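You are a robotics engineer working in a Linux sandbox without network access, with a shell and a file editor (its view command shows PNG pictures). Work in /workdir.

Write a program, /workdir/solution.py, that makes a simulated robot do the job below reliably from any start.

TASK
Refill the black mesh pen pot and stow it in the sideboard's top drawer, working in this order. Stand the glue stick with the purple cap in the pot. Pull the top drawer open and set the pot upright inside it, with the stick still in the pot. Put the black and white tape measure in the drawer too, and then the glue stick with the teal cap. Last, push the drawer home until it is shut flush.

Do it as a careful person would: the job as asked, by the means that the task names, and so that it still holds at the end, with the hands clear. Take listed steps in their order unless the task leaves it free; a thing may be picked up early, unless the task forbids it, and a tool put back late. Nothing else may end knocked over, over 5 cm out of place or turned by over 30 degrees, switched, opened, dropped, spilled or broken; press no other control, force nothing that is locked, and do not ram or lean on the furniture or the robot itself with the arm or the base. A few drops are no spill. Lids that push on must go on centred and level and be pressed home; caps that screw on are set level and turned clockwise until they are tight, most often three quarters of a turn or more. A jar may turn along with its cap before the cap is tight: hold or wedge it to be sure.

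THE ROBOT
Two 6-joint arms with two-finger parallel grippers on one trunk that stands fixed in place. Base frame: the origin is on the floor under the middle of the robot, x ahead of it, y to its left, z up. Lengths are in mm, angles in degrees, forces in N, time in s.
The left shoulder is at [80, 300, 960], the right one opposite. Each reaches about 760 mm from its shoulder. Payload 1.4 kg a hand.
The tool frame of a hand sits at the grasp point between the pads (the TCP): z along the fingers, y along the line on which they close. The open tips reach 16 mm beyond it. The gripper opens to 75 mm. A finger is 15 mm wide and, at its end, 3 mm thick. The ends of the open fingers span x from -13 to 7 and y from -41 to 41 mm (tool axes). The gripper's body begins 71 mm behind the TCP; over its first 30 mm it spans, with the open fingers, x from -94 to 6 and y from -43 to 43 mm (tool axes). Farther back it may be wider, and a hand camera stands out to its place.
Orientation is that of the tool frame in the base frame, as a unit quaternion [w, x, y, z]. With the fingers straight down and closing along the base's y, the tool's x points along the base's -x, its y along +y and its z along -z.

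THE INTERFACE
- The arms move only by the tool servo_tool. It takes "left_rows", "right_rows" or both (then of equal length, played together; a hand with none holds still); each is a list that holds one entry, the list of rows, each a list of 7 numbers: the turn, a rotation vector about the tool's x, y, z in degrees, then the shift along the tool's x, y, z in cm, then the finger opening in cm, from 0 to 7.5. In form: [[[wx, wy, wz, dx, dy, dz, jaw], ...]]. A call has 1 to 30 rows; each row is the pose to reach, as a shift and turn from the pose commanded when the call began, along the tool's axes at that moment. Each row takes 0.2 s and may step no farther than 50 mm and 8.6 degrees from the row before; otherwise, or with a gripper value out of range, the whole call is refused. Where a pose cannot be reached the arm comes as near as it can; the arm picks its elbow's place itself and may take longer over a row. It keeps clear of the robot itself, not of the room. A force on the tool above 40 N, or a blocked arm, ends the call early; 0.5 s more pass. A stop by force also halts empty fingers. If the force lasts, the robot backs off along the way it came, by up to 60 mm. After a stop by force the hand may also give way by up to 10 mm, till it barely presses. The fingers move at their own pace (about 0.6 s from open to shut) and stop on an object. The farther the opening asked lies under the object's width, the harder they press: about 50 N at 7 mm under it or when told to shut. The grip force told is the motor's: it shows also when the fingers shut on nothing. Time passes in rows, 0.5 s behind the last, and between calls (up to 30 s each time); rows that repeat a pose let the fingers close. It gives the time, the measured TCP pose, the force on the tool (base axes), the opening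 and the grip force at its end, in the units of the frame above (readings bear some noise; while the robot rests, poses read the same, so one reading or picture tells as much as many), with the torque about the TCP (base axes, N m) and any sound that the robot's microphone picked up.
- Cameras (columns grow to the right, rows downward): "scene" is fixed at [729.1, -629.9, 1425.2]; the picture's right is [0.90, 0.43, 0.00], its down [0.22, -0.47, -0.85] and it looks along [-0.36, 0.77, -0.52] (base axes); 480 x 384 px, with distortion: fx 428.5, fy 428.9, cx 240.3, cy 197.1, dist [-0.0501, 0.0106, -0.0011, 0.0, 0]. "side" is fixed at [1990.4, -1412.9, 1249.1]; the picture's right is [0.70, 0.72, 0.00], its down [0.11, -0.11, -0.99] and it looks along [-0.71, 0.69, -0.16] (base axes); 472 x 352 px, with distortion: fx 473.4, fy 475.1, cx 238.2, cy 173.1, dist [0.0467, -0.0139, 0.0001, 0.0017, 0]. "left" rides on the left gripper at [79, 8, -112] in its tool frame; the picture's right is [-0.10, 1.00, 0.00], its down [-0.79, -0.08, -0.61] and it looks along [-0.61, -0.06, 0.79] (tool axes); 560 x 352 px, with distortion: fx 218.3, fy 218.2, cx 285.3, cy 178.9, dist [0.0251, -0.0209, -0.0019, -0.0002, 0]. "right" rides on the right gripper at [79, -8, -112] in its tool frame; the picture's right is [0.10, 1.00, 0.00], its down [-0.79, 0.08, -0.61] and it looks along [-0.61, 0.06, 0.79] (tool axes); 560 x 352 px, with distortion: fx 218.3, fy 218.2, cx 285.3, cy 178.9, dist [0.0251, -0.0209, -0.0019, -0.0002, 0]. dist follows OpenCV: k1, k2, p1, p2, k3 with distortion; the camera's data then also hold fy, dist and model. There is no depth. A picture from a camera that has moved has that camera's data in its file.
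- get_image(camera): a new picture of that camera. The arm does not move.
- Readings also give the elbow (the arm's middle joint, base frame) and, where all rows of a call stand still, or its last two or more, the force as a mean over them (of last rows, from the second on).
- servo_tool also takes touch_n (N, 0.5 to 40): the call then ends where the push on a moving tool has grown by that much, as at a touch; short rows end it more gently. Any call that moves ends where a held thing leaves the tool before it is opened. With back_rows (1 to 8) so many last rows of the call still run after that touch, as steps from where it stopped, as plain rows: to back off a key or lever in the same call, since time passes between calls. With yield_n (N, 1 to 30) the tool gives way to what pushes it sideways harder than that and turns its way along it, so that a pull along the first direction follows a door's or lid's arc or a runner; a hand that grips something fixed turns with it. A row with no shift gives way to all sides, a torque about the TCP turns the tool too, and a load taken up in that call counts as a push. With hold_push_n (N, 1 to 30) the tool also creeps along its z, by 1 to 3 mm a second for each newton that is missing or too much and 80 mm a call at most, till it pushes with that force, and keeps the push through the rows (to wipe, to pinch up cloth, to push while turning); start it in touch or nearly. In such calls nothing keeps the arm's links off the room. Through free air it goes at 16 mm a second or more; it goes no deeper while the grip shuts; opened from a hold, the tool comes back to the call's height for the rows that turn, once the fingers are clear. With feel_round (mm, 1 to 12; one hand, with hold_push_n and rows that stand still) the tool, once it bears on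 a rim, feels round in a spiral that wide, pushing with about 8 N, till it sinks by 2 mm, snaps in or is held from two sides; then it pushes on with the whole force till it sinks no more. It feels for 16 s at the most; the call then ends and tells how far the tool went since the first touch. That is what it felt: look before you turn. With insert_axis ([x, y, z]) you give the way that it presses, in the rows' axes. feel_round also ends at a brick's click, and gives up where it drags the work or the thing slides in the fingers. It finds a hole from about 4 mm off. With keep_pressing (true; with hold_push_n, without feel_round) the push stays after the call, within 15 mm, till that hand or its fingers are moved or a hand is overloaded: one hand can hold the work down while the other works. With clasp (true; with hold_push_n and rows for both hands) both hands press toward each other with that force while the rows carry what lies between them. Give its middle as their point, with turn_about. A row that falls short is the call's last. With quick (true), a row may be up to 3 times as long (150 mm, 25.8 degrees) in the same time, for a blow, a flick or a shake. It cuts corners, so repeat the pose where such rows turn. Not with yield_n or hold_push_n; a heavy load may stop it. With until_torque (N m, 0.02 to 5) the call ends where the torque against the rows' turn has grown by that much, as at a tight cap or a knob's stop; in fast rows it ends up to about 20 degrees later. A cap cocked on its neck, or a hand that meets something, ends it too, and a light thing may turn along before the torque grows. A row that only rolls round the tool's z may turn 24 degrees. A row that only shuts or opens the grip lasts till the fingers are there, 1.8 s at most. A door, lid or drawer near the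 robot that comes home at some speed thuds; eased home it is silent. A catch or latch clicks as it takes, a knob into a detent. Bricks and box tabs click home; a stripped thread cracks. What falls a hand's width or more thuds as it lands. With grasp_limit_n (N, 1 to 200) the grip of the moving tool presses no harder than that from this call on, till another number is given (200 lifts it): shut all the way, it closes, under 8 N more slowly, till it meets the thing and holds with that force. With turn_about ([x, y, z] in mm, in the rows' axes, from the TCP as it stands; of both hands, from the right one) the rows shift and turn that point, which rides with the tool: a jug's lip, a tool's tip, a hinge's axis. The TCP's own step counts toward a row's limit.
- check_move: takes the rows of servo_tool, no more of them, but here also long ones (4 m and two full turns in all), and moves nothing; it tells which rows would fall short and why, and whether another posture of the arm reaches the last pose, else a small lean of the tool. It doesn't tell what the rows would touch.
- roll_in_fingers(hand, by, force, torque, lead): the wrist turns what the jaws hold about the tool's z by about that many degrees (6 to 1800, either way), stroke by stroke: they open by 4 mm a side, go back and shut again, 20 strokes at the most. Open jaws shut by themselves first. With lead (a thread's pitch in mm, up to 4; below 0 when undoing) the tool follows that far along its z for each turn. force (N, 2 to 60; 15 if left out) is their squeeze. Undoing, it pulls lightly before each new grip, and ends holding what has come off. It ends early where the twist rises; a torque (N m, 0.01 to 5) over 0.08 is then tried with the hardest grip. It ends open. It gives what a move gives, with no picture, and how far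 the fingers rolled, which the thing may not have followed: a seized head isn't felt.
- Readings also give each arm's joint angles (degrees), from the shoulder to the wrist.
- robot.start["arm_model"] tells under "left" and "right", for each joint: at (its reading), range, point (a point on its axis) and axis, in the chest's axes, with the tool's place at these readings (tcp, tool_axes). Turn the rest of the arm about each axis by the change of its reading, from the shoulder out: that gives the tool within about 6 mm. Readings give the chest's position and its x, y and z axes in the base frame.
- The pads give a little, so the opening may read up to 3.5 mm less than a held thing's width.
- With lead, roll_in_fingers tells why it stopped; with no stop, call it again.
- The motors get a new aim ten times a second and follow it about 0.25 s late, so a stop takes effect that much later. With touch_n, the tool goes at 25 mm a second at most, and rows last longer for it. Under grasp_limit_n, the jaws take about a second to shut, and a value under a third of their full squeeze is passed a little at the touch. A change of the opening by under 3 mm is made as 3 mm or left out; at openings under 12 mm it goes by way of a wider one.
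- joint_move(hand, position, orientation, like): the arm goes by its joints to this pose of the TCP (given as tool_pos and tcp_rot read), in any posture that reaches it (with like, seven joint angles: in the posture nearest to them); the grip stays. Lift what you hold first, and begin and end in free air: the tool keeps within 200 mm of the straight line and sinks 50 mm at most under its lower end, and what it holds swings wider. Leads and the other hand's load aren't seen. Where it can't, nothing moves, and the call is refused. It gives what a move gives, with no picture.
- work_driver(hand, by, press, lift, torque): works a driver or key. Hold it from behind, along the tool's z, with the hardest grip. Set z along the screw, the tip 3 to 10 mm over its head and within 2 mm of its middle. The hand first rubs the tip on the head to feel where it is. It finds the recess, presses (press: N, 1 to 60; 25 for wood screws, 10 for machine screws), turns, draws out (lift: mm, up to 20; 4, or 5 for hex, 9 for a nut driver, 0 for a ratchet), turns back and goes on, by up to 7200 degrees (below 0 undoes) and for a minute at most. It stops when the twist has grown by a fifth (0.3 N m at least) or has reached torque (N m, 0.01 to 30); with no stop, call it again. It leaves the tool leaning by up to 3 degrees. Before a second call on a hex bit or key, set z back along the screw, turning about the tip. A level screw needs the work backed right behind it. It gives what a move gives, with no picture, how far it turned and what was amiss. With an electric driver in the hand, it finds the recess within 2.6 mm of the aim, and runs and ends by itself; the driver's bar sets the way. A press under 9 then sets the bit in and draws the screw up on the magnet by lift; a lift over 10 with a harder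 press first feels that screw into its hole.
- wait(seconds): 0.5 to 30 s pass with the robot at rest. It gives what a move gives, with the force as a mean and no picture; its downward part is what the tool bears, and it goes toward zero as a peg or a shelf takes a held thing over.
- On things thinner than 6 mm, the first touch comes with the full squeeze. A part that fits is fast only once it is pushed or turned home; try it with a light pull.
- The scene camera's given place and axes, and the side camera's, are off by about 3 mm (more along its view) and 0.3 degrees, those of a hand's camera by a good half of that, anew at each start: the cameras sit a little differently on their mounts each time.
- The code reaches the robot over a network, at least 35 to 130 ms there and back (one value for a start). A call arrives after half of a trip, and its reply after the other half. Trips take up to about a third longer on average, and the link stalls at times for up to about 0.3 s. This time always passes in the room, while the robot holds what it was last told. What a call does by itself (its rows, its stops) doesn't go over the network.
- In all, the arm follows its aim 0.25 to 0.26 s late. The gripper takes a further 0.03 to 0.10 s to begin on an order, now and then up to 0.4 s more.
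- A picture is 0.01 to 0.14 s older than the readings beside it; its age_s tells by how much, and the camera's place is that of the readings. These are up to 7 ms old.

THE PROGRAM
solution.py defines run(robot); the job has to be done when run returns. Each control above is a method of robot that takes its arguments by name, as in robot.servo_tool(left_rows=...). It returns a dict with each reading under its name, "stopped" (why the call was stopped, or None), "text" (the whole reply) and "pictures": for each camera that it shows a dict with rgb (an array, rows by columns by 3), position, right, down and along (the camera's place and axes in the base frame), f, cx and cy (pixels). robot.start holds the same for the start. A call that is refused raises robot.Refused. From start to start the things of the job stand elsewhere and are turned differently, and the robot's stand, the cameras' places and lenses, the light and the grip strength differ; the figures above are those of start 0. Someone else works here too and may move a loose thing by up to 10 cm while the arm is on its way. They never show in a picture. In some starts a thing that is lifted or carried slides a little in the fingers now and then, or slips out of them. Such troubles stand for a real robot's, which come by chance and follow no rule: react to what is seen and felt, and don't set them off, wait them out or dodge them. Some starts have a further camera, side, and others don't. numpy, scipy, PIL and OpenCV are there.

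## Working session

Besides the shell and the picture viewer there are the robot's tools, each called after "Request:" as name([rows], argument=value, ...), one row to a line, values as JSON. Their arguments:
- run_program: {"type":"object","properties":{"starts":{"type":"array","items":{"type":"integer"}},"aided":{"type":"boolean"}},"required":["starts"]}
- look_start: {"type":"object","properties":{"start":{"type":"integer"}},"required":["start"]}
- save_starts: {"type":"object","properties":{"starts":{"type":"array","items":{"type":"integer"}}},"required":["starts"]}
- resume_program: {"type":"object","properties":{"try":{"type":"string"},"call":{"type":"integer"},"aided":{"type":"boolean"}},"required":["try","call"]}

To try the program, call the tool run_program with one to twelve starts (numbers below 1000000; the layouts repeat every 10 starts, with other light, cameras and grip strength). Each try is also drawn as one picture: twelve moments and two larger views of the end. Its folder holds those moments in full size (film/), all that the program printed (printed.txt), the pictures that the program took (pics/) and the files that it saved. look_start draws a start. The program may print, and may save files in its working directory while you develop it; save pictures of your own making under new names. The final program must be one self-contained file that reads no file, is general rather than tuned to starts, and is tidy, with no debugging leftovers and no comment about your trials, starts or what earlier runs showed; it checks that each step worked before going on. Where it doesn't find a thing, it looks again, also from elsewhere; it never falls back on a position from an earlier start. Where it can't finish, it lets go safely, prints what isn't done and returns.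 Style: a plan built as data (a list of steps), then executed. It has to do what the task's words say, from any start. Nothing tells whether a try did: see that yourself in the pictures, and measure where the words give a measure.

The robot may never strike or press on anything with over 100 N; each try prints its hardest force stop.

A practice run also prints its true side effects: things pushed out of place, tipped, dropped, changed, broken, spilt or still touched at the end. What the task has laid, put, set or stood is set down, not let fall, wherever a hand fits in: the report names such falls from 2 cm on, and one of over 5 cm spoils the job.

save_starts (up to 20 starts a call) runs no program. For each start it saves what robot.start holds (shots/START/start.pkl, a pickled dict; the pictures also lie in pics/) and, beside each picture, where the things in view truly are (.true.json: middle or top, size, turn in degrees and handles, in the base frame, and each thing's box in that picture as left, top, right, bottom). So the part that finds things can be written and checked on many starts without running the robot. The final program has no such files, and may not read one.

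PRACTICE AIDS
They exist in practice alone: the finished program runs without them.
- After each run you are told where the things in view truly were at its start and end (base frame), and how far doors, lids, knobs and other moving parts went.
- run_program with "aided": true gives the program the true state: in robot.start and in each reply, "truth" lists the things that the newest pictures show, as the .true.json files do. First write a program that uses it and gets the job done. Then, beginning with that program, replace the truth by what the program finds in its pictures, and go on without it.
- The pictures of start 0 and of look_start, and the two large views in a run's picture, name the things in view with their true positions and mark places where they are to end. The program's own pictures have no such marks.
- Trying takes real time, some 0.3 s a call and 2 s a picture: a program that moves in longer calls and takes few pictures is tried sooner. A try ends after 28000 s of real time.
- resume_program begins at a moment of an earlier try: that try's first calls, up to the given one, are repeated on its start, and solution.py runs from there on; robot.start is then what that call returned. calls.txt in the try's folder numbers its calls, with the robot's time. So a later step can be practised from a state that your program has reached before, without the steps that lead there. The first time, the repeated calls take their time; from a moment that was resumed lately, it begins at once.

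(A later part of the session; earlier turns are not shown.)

```bash
cd /workdir && cat build.sh && wc -l dev/*.py && cat dev/p_motion.py
```

```text
#!/bin/sh
cd /workdir/dev; cat p_motion.py p_vision.py p_job.py > ../solution.py; [ "$1" = final ] || cat log.py >> ../solution.py
python3 -m py_compile ../solution.py && wc -l ../solution.py; rm -rf ../__pycache__
    61 dev/base.py
    53 dev/calib.py
    30 dev/cols.py
     7 dev/crops.py
    14 dev/data.py
    15 dev/dbg.py
    21 dev/e1.py
    33 dev/e2.py
   155 dev/e3.py
    18 dev/g1.py
    31 dev/g2.py
    20 dev/knobs1.py
    30 dev/lib.py
    66 dev/log.py
    10 dev/ortho.py
   553 dev/p_job.py
   256 dev/p_motion.py
   268 dev/p_vision.py
    19 dev/pull.py
     8 dev/snaps.py
     9 dev/t_board.py
    15 dev/t_btn.py
    13 dev/t_fp.py
    19 dev/t_hand.py
    18 dev/t_in.py
    16 dev/t_knob.py
    16 dev/t_scene.py
    22 dev/t_shape.py
    33 dev/util.py
  1829 total
import itertools
from collections import namedtuple
from dataclasses import dataclass

import cv2
import numpy as np
from scipy.ndimage import map_coordinates
from scipy.spatial.transform import Rotation

UP = np.array([0.0, 0.0, 1.0])

# The sideboard, in its own axes: u to the right along its front, v into it and z up,
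# from the floor under the knob of the shut top drawer.
TOP_Z, TOP_U, TOP_V = 800.0, 695.0, (10.0, 430.0)
KNOB_Z, KNOB_WIDTH = 660.0, 34.0
FLOOR_Z, INSIDE_U, INSIDE_V = 576.0, 185.0, (54.0, 373.0)

STICK_R, STICK_H, CAP_Z = 12.3, 97.0, 58.0
POT_R, POT_H, POT_FLOOR = 39.0, 98.0, 4.0


class Trouble(Exception):
    """A step did not work out."""


def heading_vector(degrees):
    return np.array([np.cos(np.radians(degrees)), np.sin(np.radians(degrees)), 0.0])


def wrap(degrees):
    return (degrees + 180.0) % 360.0 - 180.0


def ring(radius, *heights, count=24):
    return np.array([radius * heading_vector(a) + z * UP for z in heights for a in np.arange(count) * 360 / count])


def cuboid(xs, ys, zs):
    return np.array(list(itertools.product(xs, ys, zs)), float).reshape(-1, 3)


def pose(position, heading, lean, bank=0.0):
    """A hand pose: x, y, z, its heading, its lean forward from straight down, and its bank about the heading."""
    return np.array([*position, heading, lean, bank], float)


def shifted(p, shift):
    return np.r_[p[:3] + shift, p[3:]]


def tool_axes(poses):
    """The tool's axes, as the columns of a matrix, for one pose or many."""
    return Rotation.from_euler("ZXY", poses[..., [3, 5, 4]] * [1, 1, -1] + [0, 0, 180], degrees=True).as_matrix()


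def line(start, end, step=20.0, turn=5.0):
    """Poses on the way from start to end, without the start."""
    count = np.ceil(max(np.linalg.norm(end[:3] - start[:3]) / step, np.abs(end[3:] - start[3:]).max() / turn, 1))
    return start + np.arange(1, count + 1)[:, None] / count * (end - start)


class Arm:
    """Reach and shape of one arm."""

    WRIST = np.array([43.9, 0.0, 166.3])
    UPPER, FORE, LINK, SHOULDER, CRANK = 264.0, 252.3, 74.0, 20.0, 13.75
    LOW = np.array([-148.0, -88.0, 25.0, -88.0, 2.0, -118.0])
    HIGH = np.array([173.0, 118.0, 175.0, 88.0, 178.0, 118.0])

    def __init__(self, side):
        self.sign = 1.0 if side == "left" else -1.0
        self.base = np.array([60.0, 300.0 * self.sign, 960.0])

    def azimuth(self, point):
        return np.degrees(np.arctan2(point[1] - self.base[1], point[0] - self.base[0]))

    def unwound(self, heading, point):
        """The same heading, within half a turn of the arm's direction to the point."""
        return self.azimuth(point) + wrap(heading - self.azimuth(point))

    def solve(self, poses):
        """For each pose, the degrees left to the nearest joint limit, and spheres round the links."""
        axes = tool_axes(poses)
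        wrist = poses[:, :3] - axes @ self.WRIST - self.base
        swing = np.arctan2(wrist[:, 1], wrist[:, 0])
        out = np.stack([np.cos(swing), np.sin(swing), 0 * swing], -1)
        x, z = axes[..., 0], axes[..., 2]
        sideways = np.arcsin(np.clip(np.cross(out, z)[:, 2], -1, 1))
        pitch = np.arctan2((z * out).sum(-1), z[:, 2]) % (2 * np.pi)
        hinge = -np.cos(pitch)[:, None] * out + np.sin(pitch)[:, None] * UP
        roll = np.arctan2((np.cross(x, hinge) * z).sum(-1), -(hinge * x).sum(-1))
        r = np.hypot(wrist[:, 0], wrist[:, 1]) - self.SHOULDER - self.LINK * np.sin(pitch)
        h = wrist[:, 2] - self.LINK * np.cos(pitch)
        span = np.hypot(r, h)
        a, b = self.UPPER, self.FORE
        lift = np.arctan2(r, h) - np.arccos(np.clip((a * a + span ** 2 - b * b) / (2 * a * span), -1, 1))
        bend = np.arccos(np.clip((span ** 2 - a * a - b * b) / (2 * a * b), -1, 1)) + np.radians(self.CRANK)
        joints = np.degrees(np.stack(
            [-self.sign * swing, lift, bend, pitch - lift - bend, np.pi / 2 + sideways, roll], -1))
        spare = np.minimum(joints - self.LOW, self.HIGH - joints).min(-1) - np.maximum(span - a - b, 0)
        shoulder = self.base + self.SHOULDER * out
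        elbow = shoulder + a * (np.sin(lift)[:, None] * out + np.cos(lift)[:, None] * UP)
        joint = shoulder + r[:, None] * out + h[:, None] * UP
        links = [self.base + wrist + 65 * hinge] + [joint + t * (elbow - joint) for t in (0, 0.25, 0.5, 0.75, 1)]
        return spare, np.stack(links, 1), np.array([42.0, 50.0, 45.0, 45.0, 45.0, 55.0])

    def spheres(self, opening):
        """Spheres (x, y, z, radius) round the fingers and round the rest of the hand, in tool axes."""
        finger = [(-2, 2, 8, 9), (-16, 4, -10, 13), (0, 4, -10, 8), (-5, 11, -35, 13), (-35, 11, -38, 15)]
        knuckle = [(-10, 21, -66, 17), (-44, 21, -66, 17), (-76, 21, -76, 17)]
        fingers, body = ([(x, s * (opening / 2 + y), z, r) for x, y, z, r in part for s in (-1, 1)]
                         for part in (finger, knuckle))
        body += [(x, y, -90, 25) for x in (-20, -68) for y in (-25, 25)]
        body += [(-44, 0, -125, 36), (-44, 0, -166, 40), (82, 8 * self.sign, -116, 22), (40, 0, -125, 12)]
        return np.array(fingers, float), np.array(body, float)


def solid(centre, yaw, half, z_range, rounding=0.0):
    """An upright box with rounded corners; with no half widths it is a cylinder."""
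    return [centre[0], centre[1], np.radians(yaw), half[0], half[1], rounding, *z_range]


def distance(points, solids):
    """Signed distance from each point to the nearest of the solids."""
    nearest = np.full(points.shape[:-1], np.inf)
    for x, y, yaw, half_a, half_b, rounding, low, high in solids:
        dx, dy = points[..., 0] - x, points[..., 1] - y
        a = np.abs(dx * np.cos(yaw) + dy * np.sin(yaw)) - half_a
        b = np.abs(dy * np.cos(yaw) - dx * np.sin(yaw)) - half_b
        flat = np.hypot(np.maximum(a, 0), np.maximum(b, 0)) + np.minimum(np.maximum(a, b), 0) - rounding
        tall = np.maximum(low - points[..., 2], points[..., 2] - high)
        gap = np.hypot(np.maximum(flat, 0), np.maximum(tall, 0)) + np.minimum(np.maximum(flat, tall), 0)
        nearest = np.minimum(nearest, gap)
    return nearest


@dataclass
class Sideboard:
    origin: np.ndarray
    yaw: float
    pulled: float = 0.0

    @property
    def u(self):
        return heading_vector(self.yaw)

    @property
    def v(self):
        return heading_vector(self.yaw + 90)

    def point(self, u, v, z):
        return self.origin + np.multiply.outer(u, self.u) + np.multiply.outer(v, self.v) + np.multiply.outer(z, UP)

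    def local(self, points):
        return (points - self.origin) @ np.stack([self.u, self.v, UP], 1)

    def box(self, us, vs, zs):
        centre = self.point(np.mean(us), np.mean(vs), 0.0)
        return solid(centre, self.yaw, (np.ptp(us) / 2, np.ptp(vs) / 2), zs)

    def solids(self, knob=True):
        """The carcass with the wall behind it, and the drawer's front, rim, rails and knob."""
        out = self.pulled
        parts = [self.box((-TOP_U, TOP_U), TOP_V, (775, TOP_Z)),
                 self.box((-3000, 3000), (TOP_V[1] + 5, 900), (0, 3000)),
                 self.box((-228, 228), (22 - out, 42 - out), (543, 777)),
                 self.box((-200, 200), (42 - out, INSIDE_V[0] - out), (543, 690)),
                 self.box((-TOP_U, TOP_U), (22, TOP_V[1]), (0, 543))]
        for s in (-1, 1):
            parts += [self.box((s * INSIDE_U, s * 200), (42 - out, 22), (543, 722)),
                      self.box((s * 200, s * TOP_U), (22, TOP_V[1]), (0, 775))]
        return parts + ([self.box((-17, 17), (-9 - out, 22 - out), (KNOB_Z - 17, KNOB_Z + 17))] if knob else [])


TRUNK = solid((30, 0), 0, (131, 432), (790, 860))


class Hand:
    """Drives one hand through poses and keeps its readings."""

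    def __init__(self, robot, side):
        self.robot, self.side, self.arm = robot, side, Arm(side)
        self.read(robot.start)
        self.jaw = min(self.width, 75.0)
        self.take_reading_as_aim()
        self.rest = pose((270, 390 * self.arm.sign, 1040), 20 * self.arm.sign, 20)

    def read(self, reply):
        w, x, y, z = reply[self.side + "_tcp_rot"]
        self.axes = Rotation.from_quat([x, y, z, w]).as_matrix()
        self.position = np.array(reply[self.side + "_tool_pos"], float)
        self.force = np.array(reply[self.side + "_ft_force"], float)
        self.width = reply[self.side + "_grip_width"]
        self.clicked = "click" in reply.get("heard", "")

    def take_reading_as_aim(self):
        heading, bank, pitch = Rotation.from_matrix(self.axes).as_euler("ZXY", degrees=True)
        self.aim = pose(self.position, self.arm.unwound(heading, self.position), wrap(180 - pitch), bank)
        self.aim_axes = self.axes

    def play(self, poses):
        """Runs through the poses, one a row. Tells whether the hand got through unstopped."""
        for chunk in np.array_split(poses, np.ceil(len(poses) / 30)):
            turns = Rotation.from_matrix(self.aim_axes.T @ tool_axes(chunk)).as_rotvec(degrees=True)
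            shifts = (chunk[:, :3] - self.aim[:3]) @ self.aim_axes / 10
            rows = np.c_[turns, shifts, np.full(len(chunk), self.jaw / 10)].tolist()
            reply = self.robot.servo_tool(**{self.side + "_rows": [rows]})
            self.read(reply)
            self.aim, self.aim_axes = chunk[-1].copy(), tool_axes(chunk[-1])
            twist = np.degrees(Rotation.from_matrix(self.aim_axes.T @ self.axes).magnitude())
            if reply["stopped"] or np.linalg.norm(self.position - self.aim[:3]) > 50 or twist > 14:
                self.take_reading_as_aim()
                return False
        return True

    def move(self, *waypoints, speed=180.0):
        """Goes through the waypoints at so many mm a second, starting and ending gently."""
        knots = np.array([self.aim, *waypoints])
        legs = np.diff(knots, axis=0)
        rows = np.maximum(np.linalg.norm(legs[:, :3], axis=1) / (0.2 * speed),
                          np.linalg.norm(legs[:, 3:], axis=1) / min(6.5, speed / 20))
        marks = np.r_[0, np.cumsum(rows + 1e-6)]
        count = int(np.ceil(marks[-1])) + (2 if marks[-1] > 1 else 0)
        pace = np.minimum(1.0, np.minimum(np.arange(1, count + 1), np.arange(count, 0, -1)) * 0.35)
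        times = np.cumsum(pace) / pace.sum() * marks[-1]
        poses = np.stack([np.interp(times, marks, column) for column in knots.T], 1)
        return self.play(np.vstack([poses, poses[-1]]))

    def settle(self, goal, speed=60.0, within=2.5):
        """Goes to the goal and takes out what the soft joints leave short of it."""
        done = self.move(goal, speed=speed)
        for _ in range(2):
            short = goal[:3] - self.position
            if not done or np.linalg.norm(short) < within or np.linalg.norm(short) > 15:
                break
            done = self.move(shifted(self.aim, short))
        return done and np.linalg.norm(goal[:3] - self.position) < 10

    def grip(self, opening):
        self.jaw = opening
        return self.play(np.tile(self.aim, (4, 1)))

    def hulls(self, with_arm):
        """Point sets whose hulls cover the fingers and the gripper's body, and the rest of the arm if asked."""
        half = self.width / 2
        parts = [np.vstack([cuboid(xs, (s * (half - 0.5), s * (half + thick)), (z,))
                            for xs, thick, z in (((-10, 8), 4, 17), ((-78, 8), 38, -58), ((-78, 8), 20, -75))])
                 for s in (-1, 1)] + [cuboid((-94, 8), (-52, 52), (-66, -110))]
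        if with_arm:
            parts += [cuboid((-90, 0), (-45, 45), (-100, -210)), cuboid((0, 105), (-30, 30), (-95, -140))]
        parts = [self.position + part @ self.axes.T for part in parts]
        if with_arm:
            joints = np.vstack([self.arm.solve(self.aim[None])[1][0], self.arm.base])
            cube = cuboid(*[(-40, 40)] * 3)
            parts += [np.vstack([a + cube, b + cube]) for a, b in zip(joints, joints[1:])]
        return parts
```

```bash
cd /workdir && cat dev/p_vision.py
```

```text
# ---------------------------------------------------------------- seeing

def ramp(values, zero, one):
    return np.clip((values - zero) / (one - zero), 0.0, 1.0)


def colour_channels(rgb):
    """How well each pixel fits each colour, with the light's cast and level taken from the wood."""
    logs = np.log(rgb + 6.0)
    level = logs.mean(-1)
    tint = cv2.GaussianBlur(logs[..., [0, 2]] - logs[..., [1]], (0, 0), 0.6)
    wood = usual = np.array([0.13, -0.24], np.float32)
    for radius in (0.16, 0.12, 0.1, 0.08):
        like = (np.linalg.norm(tint - wood, axis=-1) < radius) & (level > 4.0)
        wood = np.median(tint[like], 0) if like.sum() > 1000 else usual
    level -= np.median(level[like]) if like.sum() > 1000 else 4.85
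    tint += usual - wood

    def near(colour, inner, outer):
        return ramp(np.linalg.norm(tint - np.float32(colour), axis=-1), outer, inner)

    red, blue = tint[..., 0], tint[..., 1]
    return {"wood": near((0.16, -0.28), 0.13, 0.22) * ramp(level, -0.9, -0.6),
            "dark": near((0.0, 0.0), 0.33, 0.5) * ramp(level, -0.4, -0.9),
            "white": near((0.0, 0.0), 0.1, 0.2) * ramp(level, -0.6, -0.25),
            "purple": ramp(blue, 0.1, 0.35) * ramp(red, 0.02, 0.15),
            "teal": ramp(red, -0.2, -0.4) * ramp(blue, -0.2, -0.1),
            "green": ramp(red, -0.02, -0.15) * ramp(blue, -0.12, -0.25)}


class View:
    """A picture without its distortion, split into colours."""

    def __init__(self, picture):
        self.origin = np.array(picture["position"], float)
        self.axes = Rotation.from_matrix(np.array([picture[k] for k in ("right", "down", "along")]).T).as_matrix()
        self.focal = np.array([picture["f"], picture["fy"]])
        self.centre = np.array([picture["cx"], picture["cy"]])
        lens = np.vstack([np.c_[np.diag(self.focal), self.centre], UP])
        maps = cv2.initUndistortRectifyMap(lens, np.array(picture["dist"], float), None, lens,
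                                           picture["rgb"].shape[1::-1], cv2.CV_32F)
        self.rgb = cv2.remap(picture["rgb"], *maps, cv2.INTER_CUBIC, None, cv2.BORDER_REPLICATE).astype(np.float32)
        self.colours = colour_channels(self.rgb)
        self.seen = cv2.remap(np.ones(self.rgb.shape[:2], np.uint8), *maps, cv2.INTER_NEAREST)

    def depth(self, points):
        return (points - self.origin) @ self.axes[:, 2]

    def project(self, points):
        local = (points - self.origin) @ self.axes
        return self.centre + self.focal * local[..., :2] / np.maximum(local[..., 2:], 1.0)

    def hide(self, points, margin=3):
        """Leaves out the part of the picture that the hull of the points covers."""
        points = points[self.depth(points) > 10]
        if len(points) > 2:
            hull = cv2.convexHull(np.round(self.project(points)).astype(np.int32))
            cv2.fillConvexPoly(self.seen, hull, 0)
            cv2.polylines(self.seen, [hull], True, 0, 2 * margin)

    def sample(self, image, pixels):
        """The image's values at the pixels; NaN where they are hidden."""
        image = np.where(self.seen, image, np.float32("nan"))
        return map_coordinates(image, [pixels[..., 1], pixels[..., 0]], order=1, cval=np.nan)


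Outline = namedtuple("Outline", "colour points sign facing", defaults=(1.0, None))
Outline.__doc__ = "The hull of the points has the colour inside (sign 1) or outside (-1), if it faces the camera."
Sighting = namedtuple("Sighting", "position turn quality")


def stick_outlines(colour):
    return [Outline(colour, np.vstack([ring(STICK_R, CAP_Z, STICK_H - 2), ring(STICK_R - 2, STICK_H)])),
            Outline("white", ring(STICK_R, 0, CAP_Z))]


def pot_outlines():
    """The base, the rim, and the opening within the rim as it shows from the pot's +x side."""
    opening = ring(36.3, 94.5, count=32)
    opening[:, 2] += 3.2 * np.clip(opening[:, 0] / 12, -1, 1)
    return [Outline("dark", ring(40, 0, 7, count=32)), Outline("dark", ring(40, 91, POT_H - 0.5, count=32)),
            Outline("dark", opening, -1.0)]


def tape_outlines():
    arch = [(34 * np.cos(a), 32 + 33 * np.sin(a)) for a in np.radians(np.arange(-15, 196, 15))] + [(33, 0), (-33, 0)]
    faces = [ring(27, s * 15.5)[:, [0, 2, 1]] + 32 * UP for s in (-1, 1)]
    case = np.array([(x, y, z) for x, z in arch for y in (-14.9, 14.9)])
    button = np.array([(35 * np.cos(a), y, 32 + 35 * np.sin(a)) for a in np.radians([34, 48, 62]) for y in (-7, 7)])
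    labels = [Outline("white", face, facing=np.sign(face[0]) * [0, 1, 0]) for face in faces]
    return [Outline("dark", case), Outline("white", button, facing=np.array([0.55, 0, 0.83])), *labels]

def bottle_outlines():
    body = ring(1, 0, 70) * [52, 29, 1]
    label = ring(1, 8, 95, count=36) * [52, 29, 1]
    return [Outline("green", ring(17, 203, 226, count=12)), Outline("green", cuboid((-46, -35), (-5, 5), (198, 236))),
            Outline("green", label[label[:, 1] < -12], facing=np.array([0, -1, 0])), Outline("wood", body, -1.0)]


def knob_outline(u, z):
    head = np.vstack([ring(KNOB_WIDTH / 2 * np.cos(a), 11 * np.sin(a)) for a in np.radians(np.arange(-75, 76, 25))])
    return Outline("dark", head[:, [0, 2, 1]] + [u, 0, z])


OUTLINES = {
    "purple stick": stick_outlines("purple"),
    "teal stick": stick_outlines("teal"),
    "pot": pot_outlines(),
    "tape": tape_outlines(),
    "bottle": bottle_outlines(),
    "knob": [knob_outline(0, 0)],
    "knobs": [knob_outline(0, 0), knob_outline(0, -236), knob_outline(-265, 0), knob_outline(265, 0)],
    "sideboard": [Outline("wood", np.vstack([cuboid(np.linspace(-TOP_U, TOP_U, 29), TOP_V, (TOP_Z - 20, TOP_Z)),
                                             cuboid(np.linspace(-680, 680, 29), (22, TOP_V[1]), (100,))]))],
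}


def contrast(view, outlines, positions, turns, slack):
    """For each placing of a thing, how well its outlines part their colours from the surroundings, up to 1."""
    angles = np.arange(32) * np.pi / 16
    normals = np.stack([np.cos(angles), np.sin(angles)], 1)
    gap = (1.0 + slack * view.focal[0] / np.maximum(view.depth(positions), 50))[:, None, None] * normals
    total, weight = 0.0, 0.0
    for outline in outlines:
        pixels = view.project(positions[:, None] + outline.points @ turns.transpose(0, 2, 1))
        corners = np.take_along_axis(pixels, (pixels @ normals[::2].T).argmax(1)[..., None], 1)
        border = np.stack([corners, (corners + np.roll(corners, -1, 1)) / 2], 2).reshape(-1, 32, 2)
        inner, outer = (view.sample(view.colours[outline.colour], border + s * gap) for s in (-1, 1))
        steps = np.nan_to_num(outline.sign * (inner - outer), nan=0.2).mean(1)
        shown = 1.0 if outline.facing is None else facing(view, positions, turns @ outline.facing)
        total, weight = total + shown * steps, weight + shown
    return total / weight


def facing(view, positions, normals):
    towards = view.origin - positions
    return ramp((towards * normals).sum(-1) / np.linalg.norm(towards, axis=-1), 0.25, 0.6)


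def edges(view, outline, position, turn, reach):
    """Points along an outline, with the normal there, the edge found within reach, and its strength."""
    points = outline.points[view.depth(position + turn.apply(outline.points)) > 20]
    pixels = view.project(position + turn.apply(points))
    order = cv2.convexHull(pixels.astype(np.float32), returnPoints=False)[:, 0]
    order = np.r_[order, order[0]]
    sides = np.diff(pixels[order], axis=0)
    lengths = np.linalg.norm(sides, axis=1)
    along = np.r_[0, np.cumsum(np.minimum(lengths, 300))]
    marks = np.arange(0, along[-1], max(2.0, along[-1] / 300))
    side = np.searchsorted(along, marks, "right") - 1
    points = np.stack([np.interp(marks, along, column) for column in points[order].T], 1)
    normals = sides[side, ::-1] * [1, -1] / lengths[side, None]
    pixels = view.project(position + turn.apply(points))

    offsets = np.arange(-reach - 2, reach + 2.1, 0.5)
    probes = pixels[:, None] + offsets[:, None] * normals[:, None]
    colour = outline.sign * view.sample(view.colours[outline.colour], probes)
    rgb = np.stack([view.sample(view.rgb[..., k], probes) for k in range(3)], -1)
    colour, rgb = ((np.roll(a, 1, 0) + a + np.roll(a, -1, 0)) / 3 for a in (colour, rgb))
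    step = (colour[:, :-8] + colour[:, 2:-6] - colour[:, 6:-2] - colour[:, 8:]) / 2
    slope = np.linalg.norm(rgb[:, 3:-5] - rgb[:, 5:-3], axis=-1)
    offsets = offsets[4:-4]
    merit = np.nan_to_num(ramp(step, 0.1, 0.35) * slope) * np.exp(-(offsets / (reach + 1)) ** 2)
    rows, best = np.arange(len(points)), np.clip(merit.argmax(1), 1, len(offsets) - 2)
    before, peak, after = (np.nan_to_num(slope[rows, best + k]) for k in (-1, 0, 1))
    found = offsets[best] + np.clip(0.25 * (after - before) / np.maximum(2 * peak - before - after, 1e-3), -0.5, 0.5)
    strength = np.where(np.isnan(step[:, len(offsets) // 2]), np.nan, np.nan_to_num(ramp(step[rows, best], 0.1, 0.4)))
    return points, normals, pixels + found[:, None] * normals, strength


def refine(view, outlines, position, turn, spread, slack):
    """Fits a thing's outlines to edges up to slack mm away; spread is how far its position and turn may be off."""
    def placing(change):
        return position + change[:3], Rotation.from_rotvec(change[3:], degrees=True) * turn

    def misses(change):
        place, rotation = placing(change)
        return ((view.project(place + rotation.apply(points)) - targets) * normals).sum(1)

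    change = np.zeros(6)
    widest = np.clip(slack * view.focal[0] / np.linalg.norm(position - view.origin), 4, 16)
    for reach in np.round(np.geomspace(widest, 2, 6)):
        place, rotation = placing(change)
        shown = [o for o in outlines if o.facing is None or facing(view, place, rotation.apply(o.facing)) > 0.5]
        found = [edges(view, outline, place, rotation, reach) for outline in shown]
        points, normals, targets, strength = map(np.concatenate, zip(*found))
        for _ in range(3):
            miss = misses(change)
            weights = np.nan_to_num(strength) / (1 + (3 * miss / reach) ** 2) ** 2
            slopes = np.stack([misses(change + 0.01 * e) - miss for e in np.eye(6)], 1) / 0.01
            prior = 1.0 / np.square(spread)
            change -= np.linalg.solve(slopes.T * weights @ slopes + np.diag(prior),
                                      slopes.T * weights @ miss + prior * change)
    support = np.nan_to_num(strength * ramp(np.abs(misses(change)), 1.8, 0.9), nan=0.25)
    shares = np.concatenate([np.full(len(part[0]), 1 / len(part[0])) for part in found])
    return Sighting(*placing(change), np.average(support, weights=shares))


def search(view, outlines, positions, turns, spread, slack=2.0, tries=8):
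    """The best fit among all the positions and turns; None if nothing there has the thing's colour."""
    first = outlines[0]
    probe = first.points.mean(0) + 0.7 * (first.points - first.points.mean(0))[::len(first.points) // 7]
    matrices = turns.as_matrix()
    colour = view.sample(view.colours[first.colour],
                         view.project(positions[:, None, None] + probe @ matrices.transpose(0, 2, 1)))
    place, turn = np.nonzero(np.nan_to_num(colour, nan=0.3).mean(-1) > 0.25)
    if not len(place):
        return None
    scores = np.concatenate([contrast(view, outlines, positions[place[part]], matrices[turn[part]], slack)
                             for part in np.array_split(np.arange(len(place)), len(place) // 4000 + 1)])
    sightings = []
    while len(sightings) < tries and scores.max() > 0.1:
        k = scores.argmax()
        sightings.append(refine(view, outlines, positions[place[k]], turns[turn[k]], spread, 3 * slack))
        scores[np.linalg.norm(positions[place] - positions[place[k]], axis=1) < 4 * slack] = 0
    return max(sightings, key=lambda s: s.quality, default=None)


def yaws(*degrees):
    return Rotation.from_euler("z", np.array(degrees, float)[:, None], degrees=True)


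def yaw_of(turn):
    x = turn.apply([1.0, 0.0, 0.0])
    return np.degrees(np.arctan2(x[1], x[0]))


def sight_sideboard(view):
    """Finds the wooden top with the wall rising behind it and the room beyond its ends."""
    wood = cuboid(np.linspace(-665, 665, 11), (40, 220, 405), (TOP_Z,))
    other = np.vstack([cuboid(np.linspace(-665, 665, 11), (TOP_V[1] + 25,), (TOP_Z + 10,)),
                       cuboid((-TOP_U - 35, TOP_U + 35), (60, 170, 280, 390), (TOP_Z + 10,))])
    signs = np.r_[np.full(len(wood), 1.0), np.full(len(other), -1.5)]
    image = cv2.GaussianBlur(view.colours["wood"], (0, 0), 1.5)
    origins = cuboid(np.arange(-600, 900, 30), np.arange(200, 760, 20), (0,))
    placings = []
    for turn in yaws(*range(-90, 91, 3)):
        values = view.sample(image, view.project(turn.apply(origins)[:, None] + turn.apply(np.vstack([wood, other]))))
        scores = np.nan_to_num(values - 0.4) @ signs
        placings.append((scores.max(), turn.apply(origins[scores.argmax()]), turn))
    fits = [refine(view, OUTLINES["sideboard"], origin, turn, (60, 60, 2, 0.2, 0.2, 5), 50)
            for _, origin, turn in sorted(placings, key=lambda p: -p[0])[:3]]
    return max(fits, key=lambda s: s.quality)


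def sight_panel(view, board, us, vs, zs):
    """How far along v a wooden panel lies from where it is thought to be; None if its edges do not show."""
    outline = Outline("wood", cuboid(np.linspace(*us, 21), vs, zs))
    fits = [refine(view, [outline], board.point(0.0, v, 0.0), yaws(board.yaw)[0], (5, 30, 1, 0.1, 0.1, 1), 15)
            for v in (-30, -15, 0, 15, 30)]
    best = max(fits, key=lambda s: s.quality)
    return board.local(best.position)[1] if best.quality > 0.3 else None


def sight_clutter(view, board):
    """Points of the drawer's floor that something covers."""
    points = board.point(*cuboid(np.arange(-160, 161, 4), np.arange(85 - board.pulled, -10, 4), (FLOOR_Z,)).T)
    logs = cv2.GaussianBlur(np.log(view.rgb + 6), (0, 0), 1.0)
    change = cv2.morphologyEx(logs, cv2.MORPH_GRADIENT, np.ones((3, 3))).max(-1)
    return points[view.sample(change, view.project(points)) > 0.3]


def stood_up(sighting, pivot):
    """Takes out the tilt that the hand's play gives to a sighting of a standing thing."""
    fix = Rotation.align_vectors([UP], [sighting.turn.apply(UP)])[0]
    return Sighting(pivot + fix.apply(sighting.position - pivot), fix * sighting.turn, sighting.quality)
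```

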